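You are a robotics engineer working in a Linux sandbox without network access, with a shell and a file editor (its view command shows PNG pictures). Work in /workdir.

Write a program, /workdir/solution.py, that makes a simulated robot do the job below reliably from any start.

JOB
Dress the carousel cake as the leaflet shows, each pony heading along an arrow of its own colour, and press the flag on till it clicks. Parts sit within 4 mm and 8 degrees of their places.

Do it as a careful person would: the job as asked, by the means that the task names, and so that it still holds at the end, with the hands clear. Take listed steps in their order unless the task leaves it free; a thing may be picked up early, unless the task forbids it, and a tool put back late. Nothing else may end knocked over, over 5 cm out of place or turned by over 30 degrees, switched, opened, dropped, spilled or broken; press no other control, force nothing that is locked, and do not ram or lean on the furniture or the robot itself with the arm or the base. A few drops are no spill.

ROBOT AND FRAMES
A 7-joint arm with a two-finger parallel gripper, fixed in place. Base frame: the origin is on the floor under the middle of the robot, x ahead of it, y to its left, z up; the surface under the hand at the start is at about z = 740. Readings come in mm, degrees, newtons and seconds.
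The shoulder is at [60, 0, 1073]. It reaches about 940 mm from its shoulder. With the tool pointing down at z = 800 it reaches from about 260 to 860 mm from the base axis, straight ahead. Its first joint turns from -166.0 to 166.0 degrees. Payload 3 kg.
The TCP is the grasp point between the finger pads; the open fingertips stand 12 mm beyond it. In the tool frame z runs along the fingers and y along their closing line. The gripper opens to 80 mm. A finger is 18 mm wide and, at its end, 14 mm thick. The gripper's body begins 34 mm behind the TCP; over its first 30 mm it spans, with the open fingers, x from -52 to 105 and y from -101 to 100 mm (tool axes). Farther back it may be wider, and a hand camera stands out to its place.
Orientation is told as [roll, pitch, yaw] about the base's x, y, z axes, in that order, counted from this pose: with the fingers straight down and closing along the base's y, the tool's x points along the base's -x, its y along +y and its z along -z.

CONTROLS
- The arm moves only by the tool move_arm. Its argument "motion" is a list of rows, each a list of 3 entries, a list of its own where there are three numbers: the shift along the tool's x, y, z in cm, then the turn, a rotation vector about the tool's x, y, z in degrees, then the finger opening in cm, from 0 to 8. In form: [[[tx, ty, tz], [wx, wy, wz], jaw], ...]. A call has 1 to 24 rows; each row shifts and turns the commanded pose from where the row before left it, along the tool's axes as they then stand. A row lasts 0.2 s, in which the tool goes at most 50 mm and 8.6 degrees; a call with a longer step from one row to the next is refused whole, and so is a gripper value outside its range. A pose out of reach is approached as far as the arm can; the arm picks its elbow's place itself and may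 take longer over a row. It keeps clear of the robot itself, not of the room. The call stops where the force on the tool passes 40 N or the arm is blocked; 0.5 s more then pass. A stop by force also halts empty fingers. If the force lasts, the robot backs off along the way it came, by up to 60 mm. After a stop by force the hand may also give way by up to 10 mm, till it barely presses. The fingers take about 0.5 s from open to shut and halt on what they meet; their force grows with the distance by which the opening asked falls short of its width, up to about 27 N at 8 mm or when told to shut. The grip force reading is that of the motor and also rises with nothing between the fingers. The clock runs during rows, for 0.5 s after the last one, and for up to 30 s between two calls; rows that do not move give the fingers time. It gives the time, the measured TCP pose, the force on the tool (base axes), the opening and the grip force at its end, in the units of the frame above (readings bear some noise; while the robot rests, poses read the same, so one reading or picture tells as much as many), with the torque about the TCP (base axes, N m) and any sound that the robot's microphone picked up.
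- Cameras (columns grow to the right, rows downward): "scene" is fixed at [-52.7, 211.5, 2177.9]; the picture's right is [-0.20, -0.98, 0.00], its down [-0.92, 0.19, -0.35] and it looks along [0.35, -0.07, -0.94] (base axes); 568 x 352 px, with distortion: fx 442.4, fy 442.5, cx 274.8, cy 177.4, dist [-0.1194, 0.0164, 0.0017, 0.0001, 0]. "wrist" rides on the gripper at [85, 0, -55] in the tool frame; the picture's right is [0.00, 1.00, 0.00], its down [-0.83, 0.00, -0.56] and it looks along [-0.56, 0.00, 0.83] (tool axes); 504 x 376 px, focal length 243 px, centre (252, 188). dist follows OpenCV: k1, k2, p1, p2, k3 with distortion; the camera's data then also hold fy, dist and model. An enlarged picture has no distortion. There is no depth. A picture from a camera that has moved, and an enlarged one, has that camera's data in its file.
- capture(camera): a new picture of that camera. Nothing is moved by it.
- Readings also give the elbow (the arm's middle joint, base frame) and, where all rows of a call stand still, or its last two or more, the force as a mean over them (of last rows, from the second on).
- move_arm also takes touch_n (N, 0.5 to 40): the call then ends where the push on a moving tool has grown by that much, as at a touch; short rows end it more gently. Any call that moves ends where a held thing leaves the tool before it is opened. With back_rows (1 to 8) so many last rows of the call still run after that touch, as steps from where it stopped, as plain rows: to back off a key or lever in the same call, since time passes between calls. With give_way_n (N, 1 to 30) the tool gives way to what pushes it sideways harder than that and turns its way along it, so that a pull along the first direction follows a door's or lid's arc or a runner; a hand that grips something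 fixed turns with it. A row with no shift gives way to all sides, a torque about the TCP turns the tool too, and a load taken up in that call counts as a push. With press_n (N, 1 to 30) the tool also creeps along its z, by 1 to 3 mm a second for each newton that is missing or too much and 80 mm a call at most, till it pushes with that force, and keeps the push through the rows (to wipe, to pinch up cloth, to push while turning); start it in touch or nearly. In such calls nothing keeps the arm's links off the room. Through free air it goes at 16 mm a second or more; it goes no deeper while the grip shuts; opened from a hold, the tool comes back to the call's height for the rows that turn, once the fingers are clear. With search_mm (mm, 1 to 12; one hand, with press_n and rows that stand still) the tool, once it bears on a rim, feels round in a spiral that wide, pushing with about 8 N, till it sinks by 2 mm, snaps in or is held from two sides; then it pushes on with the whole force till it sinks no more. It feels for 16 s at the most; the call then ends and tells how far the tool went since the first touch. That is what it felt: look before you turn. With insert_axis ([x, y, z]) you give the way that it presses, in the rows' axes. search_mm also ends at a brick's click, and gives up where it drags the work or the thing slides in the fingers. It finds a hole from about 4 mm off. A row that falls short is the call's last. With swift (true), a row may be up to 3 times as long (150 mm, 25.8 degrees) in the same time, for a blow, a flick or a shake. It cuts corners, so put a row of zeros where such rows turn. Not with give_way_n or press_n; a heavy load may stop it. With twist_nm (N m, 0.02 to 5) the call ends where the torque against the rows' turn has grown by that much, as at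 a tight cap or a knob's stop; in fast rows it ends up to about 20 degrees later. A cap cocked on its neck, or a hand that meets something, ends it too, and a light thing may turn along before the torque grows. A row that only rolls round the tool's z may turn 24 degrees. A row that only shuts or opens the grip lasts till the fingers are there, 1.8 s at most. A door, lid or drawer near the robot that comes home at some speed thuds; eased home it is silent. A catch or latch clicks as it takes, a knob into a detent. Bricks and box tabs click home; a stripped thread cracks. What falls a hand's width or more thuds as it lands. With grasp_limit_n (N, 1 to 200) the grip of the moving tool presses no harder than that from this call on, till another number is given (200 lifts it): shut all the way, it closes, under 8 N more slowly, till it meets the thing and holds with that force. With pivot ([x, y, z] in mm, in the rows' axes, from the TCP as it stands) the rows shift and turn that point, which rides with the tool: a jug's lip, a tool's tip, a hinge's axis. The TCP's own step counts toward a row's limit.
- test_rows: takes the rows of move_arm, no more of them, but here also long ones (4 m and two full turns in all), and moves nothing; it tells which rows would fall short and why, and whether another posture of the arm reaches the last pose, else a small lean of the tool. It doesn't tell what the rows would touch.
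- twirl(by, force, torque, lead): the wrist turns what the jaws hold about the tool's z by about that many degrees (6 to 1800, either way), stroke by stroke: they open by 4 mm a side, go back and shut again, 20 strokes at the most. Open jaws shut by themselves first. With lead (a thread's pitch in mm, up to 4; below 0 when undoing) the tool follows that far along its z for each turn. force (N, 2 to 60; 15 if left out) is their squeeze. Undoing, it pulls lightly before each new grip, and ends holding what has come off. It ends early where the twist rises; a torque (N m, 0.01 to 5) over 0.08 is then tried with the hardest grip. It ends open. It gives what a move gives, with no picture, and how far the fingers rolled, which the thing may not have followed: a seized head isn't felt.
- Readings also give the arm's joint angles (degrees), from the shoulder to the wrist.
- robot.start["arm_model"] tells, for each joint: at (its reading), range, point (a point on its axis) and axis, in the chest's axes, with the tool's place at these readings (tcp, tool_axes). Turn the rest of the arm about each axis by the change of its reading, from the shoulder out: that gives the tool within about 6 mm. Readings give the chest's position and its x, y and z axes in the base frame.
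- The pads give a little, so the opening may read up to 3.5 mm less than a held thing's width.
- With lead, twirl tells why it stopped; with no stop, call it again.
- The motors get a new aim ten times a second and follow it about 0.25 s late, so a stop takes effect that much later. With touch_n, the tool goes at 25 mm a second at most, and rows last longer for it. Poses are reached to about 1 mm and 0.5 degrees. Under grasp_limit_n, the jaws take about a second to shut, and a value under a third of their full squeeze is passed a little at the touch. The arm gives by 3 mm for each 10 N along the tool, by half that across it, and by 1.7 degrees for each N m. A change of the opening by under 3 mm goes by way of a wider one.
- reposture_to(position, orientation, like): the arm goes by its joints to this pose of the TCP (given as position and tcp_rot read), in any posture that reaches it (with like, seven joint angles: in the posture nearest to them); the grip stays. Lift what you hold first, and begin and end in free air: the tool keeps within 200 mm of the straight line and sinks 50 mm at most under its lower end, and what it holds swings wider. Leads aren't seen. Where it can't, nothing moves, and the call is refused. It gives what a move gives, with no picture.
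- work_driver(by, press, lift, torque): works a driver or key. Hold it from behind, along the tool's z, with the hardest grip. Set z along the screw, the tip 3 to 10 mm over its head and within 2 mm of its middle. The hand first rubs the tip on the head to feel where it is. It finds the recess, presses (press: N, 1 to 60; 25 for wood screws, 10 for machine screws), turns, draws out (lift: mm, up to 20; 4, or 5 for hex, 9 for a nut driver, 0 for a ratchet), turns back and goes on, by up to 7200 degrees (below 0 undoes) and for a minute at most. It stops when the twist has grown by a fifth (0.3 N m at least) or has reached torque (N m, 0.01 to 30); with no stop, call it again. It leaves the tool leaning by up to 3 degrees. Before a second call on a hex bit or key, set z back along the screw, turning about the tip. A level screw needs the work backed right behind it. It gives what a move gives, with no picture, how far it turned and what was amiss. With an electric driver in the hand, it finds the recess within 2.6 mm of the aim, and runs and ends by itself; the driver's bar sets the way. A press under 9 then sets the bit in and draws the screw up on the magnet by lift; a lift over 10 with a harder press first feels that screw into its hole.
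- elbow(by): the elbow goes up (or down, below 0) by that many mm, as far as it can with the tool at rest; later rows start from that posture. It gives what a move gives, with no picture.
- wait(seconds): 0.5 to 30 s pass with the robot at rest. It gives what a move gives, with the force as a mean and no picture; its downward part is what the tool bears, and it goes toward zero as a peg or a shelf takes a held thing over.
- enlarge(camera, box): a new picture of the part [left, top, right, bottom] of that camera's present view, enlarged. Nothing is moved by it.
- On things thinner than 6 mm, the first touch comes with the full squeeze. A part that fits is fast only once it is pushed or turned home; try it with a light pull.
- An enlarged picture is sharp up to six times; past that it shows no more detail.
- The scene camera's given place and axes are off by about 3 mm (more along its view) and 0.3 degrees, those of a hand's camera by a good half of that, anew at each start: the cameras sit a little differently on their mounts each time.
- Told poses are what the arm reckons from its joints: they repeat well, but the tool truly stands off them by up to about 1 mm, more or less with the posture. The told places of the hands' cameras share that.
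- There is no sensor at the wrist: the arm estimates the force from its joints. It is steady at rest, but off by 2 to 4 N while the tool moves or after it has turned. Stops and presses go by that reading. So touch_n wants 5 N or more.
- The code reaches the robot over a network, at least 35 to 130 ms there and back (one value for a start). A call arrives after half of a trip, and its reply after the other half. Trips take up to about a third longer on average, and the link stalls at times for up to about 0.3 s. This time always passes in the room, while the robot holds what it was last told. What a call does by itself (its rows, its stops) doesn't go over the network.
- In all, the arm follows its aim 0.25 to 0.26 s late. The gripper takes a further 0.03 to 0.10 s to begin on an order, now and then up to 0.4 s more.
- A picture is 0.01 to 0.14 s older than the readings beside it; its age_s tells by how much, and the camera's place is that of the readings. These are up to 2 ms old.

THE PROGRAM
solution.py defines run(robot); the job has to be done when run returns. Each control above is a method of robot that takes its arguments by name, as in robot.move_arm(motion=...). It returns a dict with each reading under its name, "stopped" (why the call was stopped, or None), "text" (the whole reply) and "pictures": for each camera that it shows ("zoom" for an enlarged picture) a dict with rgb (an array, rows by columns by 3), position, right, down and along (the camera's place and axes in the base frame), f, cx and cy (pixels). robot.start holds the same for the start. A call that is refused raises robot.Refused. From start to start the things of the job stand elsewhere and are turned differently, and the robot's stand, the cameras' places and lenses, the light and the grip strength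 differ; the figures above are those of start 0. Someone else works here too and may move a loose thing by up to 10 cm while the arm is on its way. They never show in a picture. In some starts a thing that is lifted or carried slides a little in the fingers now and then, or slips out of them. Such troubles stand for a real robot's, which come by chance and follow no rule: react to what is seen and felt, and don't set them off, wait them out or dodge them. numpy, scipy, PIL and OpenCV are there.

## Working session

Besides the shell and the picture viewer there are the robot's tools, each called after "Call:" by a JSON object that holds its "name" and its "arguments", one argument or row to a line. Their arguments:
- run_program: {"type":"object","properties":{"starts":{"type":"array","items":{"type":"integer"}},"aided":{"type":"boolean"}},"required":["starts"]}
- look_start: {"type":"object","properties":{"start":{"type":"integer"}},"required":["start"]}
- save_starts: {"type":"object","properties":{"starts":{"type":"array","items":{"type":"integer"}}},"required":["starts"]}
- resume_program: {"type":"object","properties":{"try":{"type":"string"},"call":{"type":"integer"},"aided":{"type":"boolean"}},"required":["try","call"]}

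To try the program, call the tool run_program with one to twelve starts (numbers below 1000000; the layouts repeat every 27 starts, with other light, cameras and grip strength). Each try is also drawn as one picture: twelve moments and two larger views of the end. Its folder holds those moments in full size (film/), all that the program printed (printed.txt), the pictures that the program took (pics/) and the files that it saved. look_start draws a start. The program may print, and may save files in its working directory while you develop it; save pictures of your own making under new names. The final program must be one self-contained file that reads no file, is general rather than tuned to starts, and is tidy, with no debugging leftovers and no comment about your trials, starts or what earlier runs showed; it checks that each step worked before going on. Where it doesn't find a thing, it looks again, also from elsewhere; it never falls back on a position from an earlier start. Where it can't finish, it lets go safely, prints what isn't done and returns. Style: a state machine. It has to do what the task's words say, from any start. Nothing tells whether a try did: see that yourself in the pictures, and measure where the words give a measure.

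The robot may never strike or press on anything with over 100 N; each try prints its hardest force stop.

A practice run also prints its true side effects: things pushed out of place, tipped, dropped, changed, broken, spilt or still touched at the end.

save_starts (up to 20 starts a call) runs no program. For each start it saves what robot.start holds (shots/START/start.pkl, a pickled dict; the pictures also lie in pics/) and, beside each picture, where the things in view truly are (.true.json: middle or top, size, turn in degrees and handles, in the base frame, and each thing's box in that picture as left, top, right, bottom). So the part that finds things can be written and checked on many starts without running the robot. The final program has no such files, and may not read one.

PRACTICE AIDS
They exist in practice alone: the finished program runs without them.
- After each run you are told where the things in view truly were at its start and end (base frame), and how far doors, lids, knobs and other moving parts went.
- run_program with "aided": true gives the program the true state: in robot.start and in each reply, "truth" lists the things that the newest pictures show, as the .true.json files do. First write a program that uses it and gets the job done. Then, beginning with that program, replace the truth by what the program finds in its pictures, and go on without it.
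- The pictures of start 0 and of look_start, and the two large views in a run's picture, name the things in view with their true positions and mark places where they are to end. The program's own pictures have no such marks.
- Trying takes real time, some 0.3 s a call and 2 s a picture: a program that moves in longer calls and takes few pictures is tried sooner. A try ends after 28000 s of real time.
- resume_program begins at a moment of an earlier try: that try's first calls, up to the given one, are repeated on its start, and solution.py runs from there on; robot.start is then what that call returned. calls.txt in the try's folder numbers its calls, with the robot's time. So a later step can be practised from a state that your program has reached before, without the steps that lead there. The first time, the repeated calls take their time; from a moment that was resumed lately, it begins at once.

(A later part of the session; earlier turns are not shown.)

```bash
cd /workdir; ls; md5sum solution.py good_033.py core.py; cat env.sh build.sh; wc -l src/*.py
```

```text
aided1.py
aided2.py
body.py
build.sh
c163.py
core.py
data.py
dev.py
dev_log.py
dev_tail.py
dims.py
ed.py
env.sh
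ev_cal.py
ev_cal2.py
ev_find.py
ev_flag.py
ev_hand.py
ev_placed.py
ev_seat.py
ev_show.py
ev_sum.py
f1.txt
f154.py
f2.txt
fl.py
good_028.py
good_032.py
good_033.py
h1.txt
h2.txt
hard.py
hk1.py
hk2.py
hk3.py
kin.py
lg.py
lib0.py
m1.py
m2.py
mont.py
off1.py
off2.py
off3.py
off4.py
off5.py
off6.py
off7.py
ov.py
p164.py
pegs.py
pics
pv.py
q164.py
runs
s1.txt
s2.txt
shots
shw.py
simplan.py
solution.py
src
start0
stats.py
summ.py
sv.py
t33.py
t36.py
t58.py
tb.py
tf.py
th.py
th2.py
th3.py
tile.py
vis.py
vm.py
w320.py
why.py
x1.py
4f1f9044fce3af755d38d345811b9623  solution.py
4f1f9044fce3af755d38d345811b9623  good_033.py
9a1824414de79aed224016a014383d72  core.py
export OMP_NUM_THREADS=1 OPENBLAS_NUM_THREADS=1 MALLOC_TRIM_THRESHOLD_=1000000000 MALLOC_MMAP_THRESHOLD_=1000000000
cat src/[a-e]*.py > core.py
cat core.py dev_tail.py $1 > solution.py
   147 src/a_geometry.py
   377 src/b_planning.py
   134 src/c_arm.py
   158 src/d1_pictures.py
   168 src/d2_models.py
   145 src/d3_fitting.py
    96 src/d4_measuring.py
   163 src/d5_finding.py
   207 src/e1_transfers.py
   127 src/e2_kit.py
   435 src/e3_job.py
  2157 total
```

```bash
cd /workdir; cat src/e3_job.py
```

```text
# ----------------------------------------------------------------------------------------------
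# The job, as a state machine
# ----------------------------------------------------------------------------------------------
State = enum.Enum('State', 'START FIND_CAKE CALIBRATE SURVEY CHOOSE SIGHT_TIP APPROACH GRASP LIFT CARRY AIM INSERT '
                           'RELEASE VERIFY STRAIGHTEN PUT_BACK RECOVER WITHDRAW END')

# Look-outs for the cake as (bearing, distance from the base), and rounds of views of the table as (x, y, yaw, pitch)
# in the board's frame.
LOOK_OUTS = ((10, 520), (55, 520), (-35, 520), (30, 420), (-10, 620), (90, 520), (-75, 520))
SURVEY_ROUNDS = (((0, 280, 0, 0), (0, 300, 25, 12), (90, 0, 0, 30), (0, -250, -25, 20), (0, -270, 0, 0)),
                 ((0, 290, -35, 8), (60, 200, 55, 15), (-60, 0, 0, 10), (0, -200, 35, 15), (0, -330, -50, 8)),
                 ((-60, 300, 0, -12), (120, 100, 70, 25), (120, -80, -70, 25), (-60, -250, 0, -12)))
LOOK_HEIGHT = 45.0
AIM_HEIGHT = 34.0
PROBES = np.vstack([np.zeros(3), circle(2.3, 0, 6)])
SEATED_WITHIN = 2.5
UPRIGHT_WITHIN = 3.0
SMALL_TURN = 3.0
CLEARLY_SEEN, SEEN, BARELY_SEEN = 0.5, 0.32, 0.26
MOST_CARRIES, MOST_MISHAPS, MOST_TROUBLES = 5, 6, 25


class Job:
    """Each state is the method of the same name, and returns the state that comes next."""

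    def __init__(self, robot):
        self.planner = Planner(robot.start)
        self.arm = Arm(robot, self.planner)
        self.camera = Camera(robot, self.arm)
        self.kit = Kit(self.planner)
        self.cake_known, self.pictures, self.troubles = False, [], 0
        self.transfer = self.part = self.handling = None
        self.goal = self.way = self.seat = self.planned_seat = self.standing = self.held = self.foot = None
        self.tries, self.carried_to, self.putting_back = 0, [], False

    def run(self):
        state = State.START
        while state is not State.END:
            try:
                state = getattr(self, state.name.lower())()
            except (Trouble, self.arm.robot.Refused) as trouble:
                print(f'{state.name}, {self.part.label if self.part else "no part"}: {trouble}')
                self.troubles += 1
                if isinstance(trouble, Dropped):
                    self.kit.set_part(self.part, self.part.frame)
                if self.troubles > MOST_TROUBLES:
                    state = State.END if state is State.WITHDRAW else State.WITHDRAW
                else:
                    state = State.RECOVER
        undone = [part.label for part in self.kit.parts if not part.seated]
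        print(f'Not done: {", ".join(undone)}.' if undone else 'The carousel is dressed and the flag has clicked.')

    # Looking round

    def start(self):
        self.arm.rise(1150)
        return State.FIND_CAKE

    def find_cake(self):
        spots = np.array(list(itertools.product(range(-100, 800, 4), range(-700, 750, 4), [TABLE_Z + BOARD_THICKNESS])))
        for angle, reach in LOOK_OUTS:
            if not self.camera.aim_at(heading(angle) * reach + UP * 830, 470, angle, 34):
                continue
            for spot in candidates([self.camera.whole()], 'cake', spots, NOTHING, 3):
                picture = self.camera.enlarged(spot + circle(110, CAKE_HEIGHT, 12))
                sighting = examine([picture], 'cake', spot, NOTHING)
                if sighting.support > LEAST_SUPPORT['cake']:
                    cake = shifted(sighting.frame, UP * (spot[2] - sighting.frame[2, 3]))
                    self.kit.set_cake(facing_away([picture], cake))
                    return State.CALIBRATE
        print('The cake was not found.')
        return State.WITHDRAW

    def calibrate(self):
        cake, close_ups, self.pictures = self.kit.cake, [], []
        if not self.planner.surveyed:
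            self.kit.set_board(cake)
        for yaw, pitch in ((-80, 5), (0, 34), (80, 5)):
            if self.camera.aim_at(place_of(cake) + UP * CAKE_HEIGHT, 330, yaw_of(cake) + yaw, pitch):
                close_ups.append(self.camera.enlarged(transform(cake, circle(100, CAKE_HEIGHT, 12))))
                self.pictures.append(self.camera.whole())
        cake = calibrated(close_ups, cake) if close_ups else cake
        if fitted(close_ups, 'cake', cake, np.zeros(6), reaches=()).support < LEAST_SUPPORT['cake']:
            raise Trouble('the cake is not where it was seen')
        self.kit.set_cake(facing_away(close_ups, cake))
        if not self.planner.surveyed:
            self.kit.set_board(self.kit.cake)
        self.cake_known = True
        return State.SURVEY

    def survey(self):
        for views in SURVEY_ROUNDS:
            if not self.kit.lost:
                break
            for x, y, yaw, pitch in views:
                target = self.planner.board @ pose((x, y, 40))
                if self.camera.aim_at(place_of(target), 370, yaw_of(target) + yaw, pitch):
                    field = transform(target, CORNERS * (110, 135, 50) + UP * 10)
                    self.pictures += [self.camera.whole(), self.camera.enlarged(field)]
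            self.pick_out_parts()
        self.pictures, self.planner.surveyed, self.kit.searched = [], True, True
        if any(part.kind == self.kit.step for part in self.kit.lost):
            print(f'A {self.kit.step} was not found.')
            return State.WITHDRAW
        return State.CHOOSE

    def pick_out_parts(self):
        kit = self.kit
        if not self.planner.surveyed:
            board = fitted(self.pictures, 'board', self.planner.board, (10, 10, 0, 0, 0, 2),
                           blockers=self.planner.things['cake'], reaches=(14, 9, 5, 3, 2))
            kit.set_board(board.frame)
        for label in dict.fromkeys(part.label for part in kit.lost):
            lost = [part for part in kit.lost if part.label == label]
            known = np.vstack([kit.blockers(), self.planner.things['cake']])
            spots = table_spots(self.planner.board, kind_of(label))
            for part, frame in zip(lost, find(self.pictures, label, spots, known, len(lost))):
                kit.found(part, frame)

    def choose(self):
        self.part = None
        if self.kit.step is None:
            return State.WITHDRAW
        if not self.cake_known:
            return State.FIND_CAKE
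        if any(part.kind == self.kit.step or not self.kit.searched for part in self.kit.lost):
            return State.SURVEY
        self.transfer = self.kit.next_transfer()
        if self.transfer is None:
            self.part = self.kit.waiting[0]
            self.part.mishaps += MOST_MISHAPS // 2
            self.lose(self.part)
            raise Trouble('the arm has no way to take the part to its place')
        self.part, self.handling = self.transfer.part, HANDLING[self.transfer.part.kind]
        self.carried_to, self.putting_back = [], False
        self.head_for(self.transfer.place, self.transfer.seat)
        self.arm.set_jaw(self.handling.opening)
        return State.SIGHT_TIP if self.threading else State.APPROACH

    def head_for(self, way, seat):
        self.way, self.seat, self.planned_seat, self.tries = way, seat, seat, 0

    @property
    def threading(self):
        """Whether the part in hand is to go onto the pole."""
        return self.part.kind in LOOSE_KINDS and self.kit.on_cake(self.seat)

    def sight_tip(self):
        """Measures the top of the pole from the posture in which the next part will be threaded onto it."""
        tip = axis_seat(self.kit.cake, 'tip')
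        self.arm.travel(self.way)
        sightings = []
        for height in (self.handling.depth + 12, self.handling.lifts[1]):
            if best_of(sightings).support < 0.65:
                self.arm.move_freely(shifted(self.way.goal, UP * height))
                sightings.append(measure_standing([self.camera.close_up('tip', tip, 18)], 'tip', tip, 11))
        sighting = best_of(sightings)
        if sighting.support < CLEARLY_SEEN:
            self.cake_known = False
            raise Trouble('the top of the pole is not over the cake')
        if self.part.kind == 'canopy':
            self.kit.set_cake(shifted(self.kit.cake, place_of(sighting.frame - tip) * LEVEL))
        self.seat = upright((*place_of(sighting.frame)[:2], self.seat[2, 3]), yaw_of(self.seat))
        return State.APPROACH

    # Taking a part

    def approach(self):
        part, pick = self.part, self.transfer.pick
        self.arm.travel(pick)
        if part.kind in ('pole', *LOOSE_KINDS):
            self.check_loose_parts()
        for height in (LOOK_HEIGHT, 2 * LOOK_HEIGHT):
            self.arm.move_freely(shifted(pick.goal, UP * min(height, pick.lift)))
            sighting = self.look_at(part)
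            if sighting.support > SEEN:
                break
        else:
            self.lose(part)
            raise Trouble('the part is not where it was seen')
        self.standing, followed = sighting.frame, sighting.frame @ inverse(part.frame) @ pick.goal
        if tilt_of(sighting.frame) < ASKEW:
            self.kit.set_part(part, sighting.frame)
            self.kit.note_slot(part)
        goals = [followed] * (part.kind in ('pony', 'flag')) + [shifted(pick.goal, place_of(followed - pick.goal))]
        roomy = self.planner.hand_gaps(np.array(goals), self.arm.jaw, self.planner.obstacles([part.name])) > LEAST_GAP
        if not roomy.any():
            self.planner.note_bump(pick.goal, self.arm.jaw)
            raise Trouble('there is no room for the fingers')
        self.goal = goals[roomy.argmax()]
        return State.GRASP

    def look_at(self, part, reach=5, stilt=np.inf):
        picture, blockers = self.camera.close_up(part.kind, part.frame, reach + 8), self.kit.blockers(but=part)
        sighting = measure_standing([picture], part.kind, part.frame, reach, blockers, stilt)
        if part.kind == 'pony' and sighting.support < CLEARLY_SEEN:
            tipped = measure_tipped(picture, part.frame, blockers)
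            if tipped.support > max(CLEARLY_SEEN, sighting.support + 2 * SLIDE_EVIDENCE):
                return tipped
        return sighting

    def lose(self, part):
        """Forgets where a part is, and keeps the present view for the search."""
        self.kit.set_part(part, None)
        self.pictures = [self.camera.whole()]

    def check_loose_parts(self):
        """Makes sure that the loose parts in view have not been moved."""
        picture = self.camera.whole()
        for part in self.kit.of(*LOOSE_KINDS):
            blockers = np.vstack([self.kit.blockers(but=part), self.planner.things['cake']])
            if (part.frame is not None and not part.seated and part.mishaps < 3
                    and Outline(picture, part.kind, part.frame, blockers).share > 0.7
                    and measure_standing([picture], part.kind, part.frame, 5, blockers).support < SEEN
                    and self.look_at(part).support < SEEN):
                self.part = part
                self.lose(part)
                raise Trouble('the part has been moved')

    def come_down(self):
        """Lowers the open fingers round the part, feeling for anything in their way."""
        for height, step in ((14, 20), (0, 5)):
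            if not self.arm.move(self.arm.corrected(shifted(self.goal, UP * height)), step, touch_n=10):
                self.planner.note_bump(self.goal, self.arm.jaw)
                raise Trouble('the fingers met something')

    def grasp(self):
        arm, part = self.arm, self.part
        self.come_down()
        arm.set_jaw(0)
        if not -4.0 < arm.opening - self.handling.width < 2.0 or arm.opening < 1.5:
            arm.release(self.handling.opening)
            raise Trouble('the fingers did not close on the part')
        arm.held_width = arm.opening
        self.hold(centred_in_fingers(part.kind, inverse(arm.tool) @ self.standing))
        self.planner.things.pop(part.name)
        return State.LIFT

    def hold(self, held):
        self.held, self.arm.load = held, placed(held, SHAPES[self.part.kind])

    def look_in_hand(self):
        """The frame of the held part in the tool's frame as the camera sees it, or None; a slide is remembered."""
        kind, frame = self.part.kind, self.arm.tool @ self.held
        sighting = measure_held(self.camera.close_up(kind, frame, 10, 2.2 * self.handling.slide), kind, frame)
        if sighting.support < SEEN:
            return None
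        seen = inverse(self.arm.tool) @ sighting.frame
        if distance(seen, self.held) > 3 or angle_between(seen, self.held) > 2.5:
            self.hold(seen)
        return seen

    def lift(self):
        grasped = self.held
        self.arm.move_freely(shifted(self.arm.aim, UP * 30), 10)
        self.arm.rise(self.transfer.pick.ceiling)
        if self.look_in_hand() is None:
            self.arm.move_freely(shifted(self.arm.aim, UP * -12))
            if self.look_in_hand() is None:
                raise Trouble('the part is not seen between the fingers')
        if abs(place_of(inverse(grasped) @ self.held)[2]) > self.handling.slide:
            raise Trouble('the part has slid too far to be carried')
        return State.CARRY

    # Setting it down

    def pose_to_seat(self, held, share=1.0):
        """The tool's pose that sets a part, held in this way, onto the seat, with a share of the turn to right it."""
        planned, seat = self.way.goal, self.seat
        if self.part.kind in ROUND_KINDS:
            seat = seat @ upright((0, 0, 0), yaw_of(inverse(seat) @ planned @ held))
        turned = pose(axes=rotation(share * rotation_vector((seat @ inverse(planned @ held))[:3, :3]))) @ planned
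        return shifted(turned, place_of(seat - turned @ held))

    def goal_on_way(self, held):
        """The pose to seat the part in which the arm keeps to the posture that was planned for it."""
        goal = self.pose_to_seat(held)
        return goal if angle_between(goal, self.way.goal) < SMALL_TURN else self.pose_to_seat(held, 0.0)

    def carry(self):
        """Takes the part to a way down on which it is as upright as there is room for."""
        self.carried_to.append(self.seat)
        for share in (1.0, 0.75, 0.5):
            goal = self.pose_to_seat(self.held, share)
            ways = [self.way] if angle_between(goal, self.way.goal) < SMALL_TURN / 2 else self.planner.approaches(
                [goal], self.way.lift, self.handling.opening, self.transfer.ignore, LEAST_GAP)
            if ways:
                self.way = ways[0]
                break
        if tilt_of(self.way.goal @ self.held) > self.handling.tilt and not self.putting_back:
            raise Trouble('the part has tipped too far in the fingers')
        self.arm.travel(self.way)
        return State.AIM

    def put_back(self):
        """Takes the part back to be gripped afresh; a pony goes to whichever slot has room to right it."""
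        self.putting_back = True
        self.head_for(self.transfer.pick, self.part.frame)
        if self.part.kind == 'pony':
            seats = [(seat, penalty) for seat, penalty in self.kit.slots_for(self.part)
                     if all(distance(seat, tried) > 12 for tried in self.carried_to)]
            ways = self.planner.approaches([seat @ inverse(self.held) for seat, _ in seats], self.handling.lifts[1],
                                           self.handling.opening, least=LEAST_GAP)
            if ways:
                way = min(ways, key=lambda way: way.cost + seats[way.index][1])
                self.head_for(way, seats[way.index][0])
        return State.CARRY

    def aim(self):
        """Holds the part over its seat and measures both with the same camera."""
        arm, kit, carried = self.arm, self.kit, self.held
        above = UP * min(self.handling.depth + AIM_HEIGHT, self.way.lift)
        arm.move_freely(shifted(self.goal_on_way(carried), above))
        seen = self.look_in_hand()
        if angle_between(self.held, carried) > SMALL_TURN / 2 and len(self.carried_to) < MOST_CARRIES:
            return State.CARRY
        seen = self.held if seen is None else seen
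        if kit.on_cake(self.seat) and not self.threading:
            picture = self.camera.enlarged(transform(kit.cake, circle(95, CAKE_HEIGHT, 12)))
            blockers = np.vstack([kit.blockers(), placed(arm.tool, arm.load)])
            sighting = fitted([picture], 'cake', kit.cake, (2, 2, 0, 0, 0, 0.3), None, blockers)
            if sighting.support < SEEN:
                self.cake_known = False
                raise Trouble('the cake is not where it was seen')
            self.seat = sighting.frame @ inverse(kit.cake) @ self.planned_seat
        self.goal, self.foot = self.goal_on_way(seen), place_of(seen)
        return State.INSERT

    def lower(self, height, step, force, offset=0.0):
        """Moves gently to a height over the seat, and tells how high over it the part has stopped."""
        arm = self.arm
        arm.move(arm.corrected(shifted(self.goal, UP * height + offset), self.foot), step, touch_n=force)
        return arm.tool[2, 3] - self.goal[2, 3]

    def insert(self):
        arm, depth = self.arm, self.handling.depth
        clicks = self.part.kind == 'flag' and self.threading
        bottom = -3 if clicks or self.putting_back else 0.3
        self.tries, arm.sounds = self.tries + 1, ''
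        short = self.lower(depth + 12, 10, 10)
        for offset in PROBES[:1 if self.tries == 1 else None]:
            if short < depth + 15:
                self.lower(depth + 3, 5, 10, offset)
                short = self.lower(bottom, 3, 12, offset)
            if short < depth - 5:
                if 'snap' not in arm.sounds if clicks else short > SEATED_WITHIN:
                    short = self.lower(2 * bottom, 2, 20, offset)
                break
            arm.rise(self.goal[2, 3] + depth + 3)
        if 'snap' in arm.sounds if clicks else short < (SEATED_WITHIN if self.tries < 3 else depth / 2):
            return State.RELEASE
        if self.tries < 3:
            print(f'The {self.part.label} stopped {short:.0f} mm short of its seat.')
            arm.rise(min(self.goal[2, 3] + depth + AIM_HEIGHT, self.way.ceiling))
            return State.AIM
        raise Trouble('the part does not go into its seat')

    def release(self):
        self.arm.release(self.handling.opening)
        self.kit.set_part(self.part, upright(place_of(self.seat), yaw_of(self.goal @ self.held)))
        self.arm.move_freely(shifted(self.arm.aim, UP * LOOK_HEIGHT), 15)
        return State.VERIFY

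    def verify(self):
        part = self.part
        reach, stilt = 3, np.inf
        if self.threading:
            reach, stilt = 9, distance(part.frame, axis_seat(self.kit.cake, 'pole'))
        sighting = self.look_at(part, reach, stilt)
        if sighting.support < SEEN:
            self.arm.leave_column()
            sighting = self.look_at(part, reach + 2, stilt)
        if sighting.support < BARELY_SEEN:
            self.lose(part)
            raise Trouble('the part does not stand where it was set down')
        if part.kind == 'pony' and (tilt_of(sighting.frame) > ASKEW or sighting.support < CLEARLY_SEEN
                                    and distance(sighting.frame, part.frame) > SEATED_WITHIN):
            raise Trouble('the part stands askew in its slot')
        part.seated, part.moves = self.kit.on_cake(part.frame), part.moves + 1
        if part.kind == 'pole':
            self.kit.tidied = False
        gripped = sighting.frame @ pose(UP * inverse(self.held)[2, 3])
        self.goal = shifted(self.goal, place_of(gripped - self.goal) * LEVEL)
        if self.threading and np.linalg.norm(place_of(self.goal - self.kit.cake) * LEVEL) > UPRIGHT_WITHIN:
            print(f'The pole leans under the {part.label}.')
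            if self.tries < 5:
                return State.STRAIGHTEN
        self.arm.leave_column()
        return State.CHOOSE

    def straighten(self):
        """Grips the uppermost part again and draws the pole, which has play in its hole, back onto the cake's axis."""
        arm, cake = self.arm, self.kit.cake
        self.tries, arm.column = self.tries + 1, self.way
        self.come_down()
        arm.set_jaw(0)
        self.seat, self.goal = (shifted(frame, place_of(cake - frame) * LEVEL) for frame in (self.seat, self.goal))
        arm.move(arm.corrected(self.goal), 2, touch_n=10)
        return State.RELEASE

    # Getting out of trouble

    def recover(self):
        self.arm.leave_column()
        if self.part:
            self.part.mishaps += 1
        if self.arm.holding and len(self.carried_to) < MOST_CARRIES:
            return State.PUT_BACK
        if self.arm.holding:
            self.let_go()
        return State.WITHDRAW if self.part and self.part.mishaps > MOST_MISHAPS else State.CHOOSE

    def let_go(self):
        """Lowers the held part onto whatever is under it and opens the fingers."""
        arm = self.arm
        height = arm.aim[2, 3]
        arm.move(shifted(arm.aim, UP * (TABLE_Z - (arm.tool @ self.held)[2, 3])), 5, touch_n=7)
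        arm.release(self.handling.opening)
        self.kit.set_part(self.part, None)
        arm.rise(height)

    def withdraw(self):
        self.part = self.part if self.arm.holding else None
        if self.arm.holding:
            self.let_go()
        self.arm.leave_column()
        if self.kit.cake is not None:
            self.camera.aim_at(place_of(self.kit.cake) + UP * 150, 480, yaw_of(self.kit.cake), 0)
        return State.END


def run(robot):
    Job(robot).run()
```

```bash
cd /workdir; cat src/e2_kit.py; cat src/e1_transfers.py
```

```text
# ----------------------------------------------------------------------------------------------
# What is known of the kit, and what to move next
# ----------------------------------------------------------------------------------------------
STEPS = ('pole', 'pony', 'stick', 'canopy', 'bead', 'flag')
# Large things are looked for first, as they hide the others.
CONTENTS = ['canopy', 'pole', *['stick'] * 6, *sorted(f'{colour} pony' for colour in ARROW_COLOURS), 'bead', 'flag']
PONY_BULK = slab((-16, 16), (0, 0), 30, 8)


class Kit:
    """The cake and the parts, kept in step with the planner's obstacles."""

    def __init__(self, planner):
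        self.planner, self.cake = planner, None
        self.parts = [Part(label if CONTENTS.count(label) == 1 else f'{label} {index}', label)
                      for index, label in enumerate(CONTENTS)]
        self.rack_slots, self.searched, self.tidied = [], False, False

    def set_board(self, board):
        self.planner.board = board
        self.planner.things['furniture'] = furniture(board)

    def set_cake(self, cake):
        for part in self.parts:
            if part.seated:
                self.set_part(part, cake @ inverse(self.cake) @ part.frame)
        self.cake = cake
        self.planner.put('cake', 'cake', cake)

    def set_part(self, part, frame):
        part.frame = frame
        if frame is None:
            self.planner.things.pop(part.name, None)
            self.searched = False
        else:
            self.planner.put(part.name, part.kind, frame)

    def found(self, part, frame):
        """Notes a part that a search has turned up, with the stand or rack slot that it is in."""
        self.set_part(part, frame)
        self.tidied = False
        if part.kind == 'pole' and 'stand' not in self.planner.things:
            self.planner.put('stand', 'stand', upright(place_of(frame), yaw_of(self.planner.board)))
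        self.note_slot(part)

    def note_slot(self, part):
        """Takes the place of a pony in a rack as the best measure of its slot."""
        if part.kind == 'pony' and not self.on_cake(part.frame):
            self.rack_slots = [slot for slot in self.rack_slots if distance(part.frame, slot) > 20] + [part.frame]

    def of(self, *kinds):
        return [part for part in self.parts if part.kind in kinds]

    @property
    def lost(self):
        return [part for part in self.parts if part.frame is None]

    @property
    def step(self):
        """The kind of part whose turn it is, or None when all are seated."""
        return next((kind for kind in STEPS if not all(part.seated for part in self.of(kind))), None)

    @property
    def waiting(self):
        return [part for part in self.of(self.step) if not part.seated]

    def on_cake(self, frame):
        return np.linalg.norm(place_of(frame - self.cake)[:2]) < 95

    def blockers(self, but=None):
        """Balls for all that can hide something in a picture."""
        shapes = [placed(part.frame, PONY_BULK if part.kind == 'pony' else SHAPES[part.kind])
                  for part in self.parts if part.name in self.planner.things and part is not but]
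        return np.vstack(shapes + [self.planner.things['furniture']])

    def is_free(self, seat):
        return all(distance(part.frame, seat) > 12 for part in self.of('pony', 'stick') if part.frame is not None)

    @property
    def free_slots(self):
        return list(filter(self.is_free, self.rack_slots))

    @property
    def free_arrows(self):
        return [index for index in range(6) if self.is_free(pony_seat(self.cake, index))]

    def slots_for(self, pony):
        """Where a pony that is in the hand may be stood, as (frame, penalty): best where it came from."""
        racks = [seat for slot in self.rack_slots if self.is_free(slot) or distance(slot, pony.frame) < 12
                 for seat in spun(slot, (0, 180), 10.0)]
        arrows = [(pony_seat(self.cake, index), 20.0) for index in self.free_arrows
                  if pony.label == f'{ARROW_COLOURS[index]} pony' and not self.on_cake(pony.frame)]
        return [(pony.frame, 0.0), *racks, *arrows]

    def parking(self):
        """A transfer that gets the bead or the flag out of a place from which it could not be taken later."""
        loose = [part for part in self.of('bead', 'flag') if part.frame is not None and not part.seated]
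        costs = {part: cost_when_built(self.planner, self.cake, part) for part in loose}
        stuck = [part for part in loose if costs[part] == np.inf]
        limits = [(part, cost + 4) for part, cost in costs.items() if cost > 13]
        limits += [(part, np.inf) for part in loose if part not in stuck
                   and any(distance(part.frame, other.frame) < 120 for other in stuck)]
        return next(filter(None, (parking_transfer(self.planner, self.cake, part, limit)
                                  for part, limit in limits if part.moves < 3)), None)

    def next_transfer(self):
        """The next move of a part, or None if there is none that the arm can make."""
        if not self.tidied:
            transfer = self.parking()
            if transfer:
                return transfer
            self.tidied = True
        waiting = self.waiting
        if self.step == 'pony':
            seats = [pony_seat(self.cake, index) for index in range(6)]
            for askew, seat in itertools.product(waiting, seats):
                if distance(askew.frame, seat) < 12:
                    return best_transfer(self.planner, askew, [(seat, 0.0)])
            return pony_transfer(self.planner, self.cake, waiting, self.free_arrows, self.free_slots)
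        if self.step == 'stick':
            holes = filter(self.is_free, (stick_seat(self.cake, index) for index in range(6)))
            return next(filter(None, (best_transfer(self.planner, part, spun(hole, ALL_ROUND))
                                      for hole in holes for part in waiting)), None)
        return (finishing_transfer(self.planner, self.cake, waiting[0], tight=waiting[0].mishaps > 1)
                or finishing_transfer(self.planner, self.cake, waiting[0], tight=True))


# ----------------------------------------------------------------------------------------------
# How each part is taken and set down
# ----------------------------------------------------------------------------------------------
ASKEW = 5.0
SHORT_LIFT = 45.0
ALL_ROUND = range(0, 360, 30)
ROUND_KINDS = ('pole', 'stick', 'bead')


def grip(x, z, yaw, pitch, penalty=0.0):
    """A pose of the tool in a part's frame, with the cost of using it."""
    return tool_pose((x, 0, z), yaw, pitch), penalty


class Handling:
    """How a kind of part is handled.

    width is its size between the pads and opening that of the fingers round it; lifts are the rises at the pick and at
    the seat, depth is how far it sinks into its seat, and slide is how far it may slip and still be held safely.
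    Spare grips are for places where the usual ones do not fit; tilt is the most from which the part rights itself.
    """

    def __init__(self, grips, spins, width, opening, lifts, depth, slide, spare_grips=(), tilt=ASKEW):
        self.grips, self.spare_grips, self.spins = grips, spare_grips, spins
        self.width, self.opening = width, opening
        self.lifts, self.depth, self.slide, self.tilt = lifts, depth, slide, tilt


HANDLING = {
    'pole': Handling([grip(0, 198, 0, 0)], ALL_ROUND, 8, 30, (110, 75), HOLE_DEPTH, 14),
    'stick': Handling([grip(0, 115, 0, 0), grip(0, 123, 0, 0, 2), grip(0, 123, 0, -15, 8)], ALL_ROUND, 10, 30,
                      (160, 150), HOLE_DEPTH, 12),
    'pony': Handling([grip(-17, 43, 180, 27), grip(16, 47, 0, 27), grip(-19, 42, 180, 21, 3), grip(18, 47, 0, 22, 3)],
                     [0], 8, 22, (160, 190), TAB_DEPTH, 8,
                     [grip(x, z, yaw, pitch, 3) for x, z in ((-14, 40), (14, 46)) for yaw in (0, 180)
                      for pitch in (-16, 0, 16)]),
    'canopy': Handling([grip(0, 73.5, yaw, 0) for yaw in (0, 30)], range(0, 360, 60), 26, 52, (215, 110), 60, 5,
                       [grip(0, 73.5, yaw, pitch, 6) for yaw in (0, 30) for pitch in (-18, 18)]),
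    'bead': Handling([grip(0, 16 + min(abs(pitch) / 15, 2), 0, pitch, abs(pitch) / 6)
                      for pitch in (0, 15, -15, 30, -30, 45)],
                     range(0, 360, 15), 25, 42, (120, 80), BEAD_DEPTH, 5,
                     [grip(0, 18, 7.5, pitch, 4 + abs(pitch) / 6) for pitch in (0, 8, -8, 22, -22, 38, -40, 52)], 15),
    'flag': Handling([grip(2, z, yaw + skew, pitch, abs(pitch) / 6 + abs(skew) / 10 + (z - 40) / 6) for z in (40, 52)
                      for yaw in (0, 180) for skew in (0, 20, -20) for pitch in (0, 15, -15, 30, -30)],
                     [0], 4, 24, (120, 70), 12, 9,
                     [grip(0, 73, yaw, 0, 10) for yaw in range(0, 360, 15)]
                     + [grip(0, 73.4, yaw, pitch, 13) for yaw in (90, 270) for pitch in (-15, 15)]),
}


def centred_in_fingers(kind, held):
    """How a part, given in the tool's frame, lies once the pads have closed on it and squared up its flats."""
    if kind == 'pony' or kind == 'flag' and inverse(held)[2, 3] < FLAG_HEIGHT:
        turn = np.cross(held[:3, 1], (0, np.sign(held[1, 1]), 0))
    else:
        turn = np.cross(held[:3, 2], unit(held[:3, 2] * (1, 0, 1)))
    result = pose(axes=rotation(np.degrees(turn))) @ held
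    result[1, 3] = 0
    return result


class Part:
    """A part of the kit; its frame is None while it is not known where it is."""

    def __init__(self, name, label, frame=None):
        self.name, self.label, self.kind, self.frame = name, label, kind_of(label), frame
        self.seated, self.moves, self.mishaps = False, 0, 0

    def at(self, frame):
        return Part(self.name, self.label, frame)


class Transfer:
    """A way to take a part from where it is to a seat, with one grip."""

    def __init__(self, part, pick, place, cost, ignore):
        self.part, self.pick, self.place, self.cost, self.ignore = part, pick, place, cost, ignore
        self.seat = place.goal @ centred_in_fingers(part.kind, inverse(pick.goal) @ part.frame)


def ways_to(planner, part, frames, grips, lift, ignore, least=FAIR_GAP):
    """For each grip, the approaches to the part as it would stand in any of these frames."""
    goals = [frame @ tool for frame in frames for tool, _ in grips]
    found = planner.approaches(goals, lift, HANDLING[part.kind].opening, ignore, least)
    return [[way for way in found if way.index % len(grips) == index] for index in range(len(grips))]


def transfers(planner, part, seats, ignore=(), tight=False):
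    """The best transfer of a part to each seat that it can get to, cheapest first; seats are (frame, penalty).

    In a tight place the spare grips are tried too, and a loose part is lifted less and reached through narrower gaps.
    """
    handling = HANDLING[part.kind]
    grips = [*handling.grips, *handling.spare_grips] if tight else handling.grips
    ignore = [part.name, *ignore]
    lift, least = (SHORT_LIFT, LEAST_GAP) if tight and part.kind in LOOSE_KINDS else (handling.lifts[0], FAIR_GAP)
    picks = ways_to(planner, part, [frame for frame, _ in spun(part.frame, handling.spins)], grips, lift, ignore, least)
    usable = [index for index, ways in enumerate(picks) if ways]
    if not usable or not seats:
        return []
    grips, picks = [grips[index] for index in usable], [picks[index] for index in usable]
    holds = [(inverse(centred_in_fingers(part.kind, inverse(tool))), penalty) for tool, penalty in grips]
    places = ways_to(planner, part, [frame for frame, _ in seats], holds, handling.lifts[1], ignore)
    best = {}
    for (_, penalty), pick_ways, place_ways in zip(grips, picks, places):
        for pick, place in itertools.product(pick_ways, place_ways):
            seat = place.index // len(grips)
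            cost = pick.cost + place.cost + penalty + seats[seat][1] + np.abs(pick.hover - place.hover).max() / 60
            if seat not in best or cost < best[seat].cost:
                best[seat] = Transfer(part, pick, place, cost, ignore)
    return sorted(best.values(), key=lambda transfer: transfer.cost)


def best_transfer(planner, part, seats, ignore=(), tight=False):
    return next(iter(transfers(planner, part, seats, ignore, tight)), None)


def spun(frame, spins, penalty=0.0):
    return [(frame @ upright((0, 0, 0), spin), penalty) for spin in spins]


def pony_seat(cake, index):
    return cake @ upright(heading(60.0 * index) * RING_RADIUS + UP * (CAKE_HEIGHT - TAB_DEPTH), 60 * index + 90)


def stick_seat(cake, index):
    return cake @ pose(heading(60.0 * index + 30) * RING_RADIUS + UP * (CAKE_HEIGHT - HOLE_DEPTH))


def axis_seat(cake, kind):
    """Where the parts on the cake's axis belong."""
    pole = CAKE_HEIGHT - HOLE_DEPTH
    bead = pole + POLE_LENGTH - BEAD_DEPTH
    heights = {'pole': pole, 'tip': pole + POLE_LENGTH, 'canopy': bead - CANOPY_HEIGHT, 'bead': bead,
               'flag': bead + BEAD_HEIGHT}
    return cake @ upright(UP * heights[kind], -90)


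def pony_transfer(planner, cake, ponies, free_arrows, free_slots):
    """The next move of a pony: onto an arrow of its colour, or else into a rack slot from which it can get there."""
    def onto(pony, arrows, ignore=()):
        return best_transfer(planner, pony, [(pony_seat(cake, index), 0.0) for index in arrows], ignore)

    def cost_of(transfer):
        return 60.0 if transfer is None else transfer.cost

    names, share = [pony.name for pony in ponies], {}
    for colour in ARROW_TINTS:
        herd = [pony for pony in ponies if pony.label == f'{colour} pony']
        arrows = [index for index in free_arrows if ARROW_COLOURS[index] == colour]
        costs = {(pony, index): cost_of(onto(pony, [index], names)) for pony in herd for index in arrows}
        pairings = [list(zip(order, places)) for order in itertools.permutations(herd)
                    for places in itertools.permutations(arrows)]
        share.update(min(pairings, key=lambda pairs: sum(costs[pair] for pair in pairs)))
    direct = min((onto(pony, [index]) for pony, index in share.items()), key=cost_of, default=None)
    if direct is not None:
        return direct
    best = None
    for (pony, index), slot, spin in itertools.product(share.items(), free_slots, (0, 180)):
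        seat = slot @ upright((0, 0, 0), spin)
        onward = onto(pony.at(seat), [index])
        relay = onward and best_transfer(planner, pony, [(seat, onward.cost)], tight=True)
        if relay and (best is None or relay.cost < best.cost):
            best = relay
    return best


def finishing_transfer(planner, cake, part, tight=False):
    """The transfer of the pole, canopy, bead or flag to the cake's axis, turned as the leaflet shows if it can be."""
    seat = axis_seat(cake, part.kind)
    if part.kind == 'flag':
        seats = spun(seat, [0]) + spun(seat, [180], 8.0) + spun(seat, [60, 120, 240, 300], 15.0)
    else:
        seats = spun(seat, range(0, 360, 60 if part.kind == 'canopy' else 30))
    return best_transfer(planner, part, seats, ['pole'] if part.kind == 'canopy' else [], tight)


def cost_when_built(planner, cake, part):
    """What the last move of the bead or the flag will cost once the carousel stands beside it."""
    stays = ('furniture', 'cake', 'stand', 'flag')
    later = planner.imagining({name: shape for name, shape in planner.things.items() if name in stays})
    for kind in ('pole', 'canopy'):
        later.put(kind, kind, axis_seat(cake, kind))
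    for index in range(6):
        later.put(f'pony {index}', 'pony', pony_seat(cake, index))
        later.put(f'stick {index}', 'stick', stick_seat(cake, index))
    transfer = finishing_transfer(later, cake, part)
    return np.inf if transfer is None else transfer.cost


def parking_transfer(planner, cake, part, limit):
    """A move of the bead or the flag to open board that costs less than the limit, or None."""
    grid = itertools.product(range(-110, 91, 25), range(-410, -209, 25), [0.0])
    spots = transform(planner.board, np.array(list(grid)))
    room = ball_gap(balls(spots + UP * 10, 0)[:, None], planner.obstacles([part.name]))
    open_spots = ((room > 42) & (np.linalg.norm(spots - place_of(cake), axis=1) > 235)
                  & (np.linalg.norm(spots - place_of(part.frame), axis=1) > 50))
    comfort = np.minimum(room, 70) - 0.2 * np.abs(np.linalg.norm(spots[:, :2], axis=1) - 520)
    ranked = spots[open_spots][np.argsort(-comfort[open_spots])[:16:2]]
    for tight, chosen in itertools.product((False, True), batches(ranked, 5)):
        seats = [(upright(spot, yaw), 0.0) for spot in chosen for yaw in range(0, 360, 45)]
        for transfer in transfers(planner, part, seats, tight=tight)[:6]:
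            if transfer.cost < limit and cost_when_built(planner, cake, part.at(transfer.seat)) < min(limit, 25):
                return transfer
    return None
```

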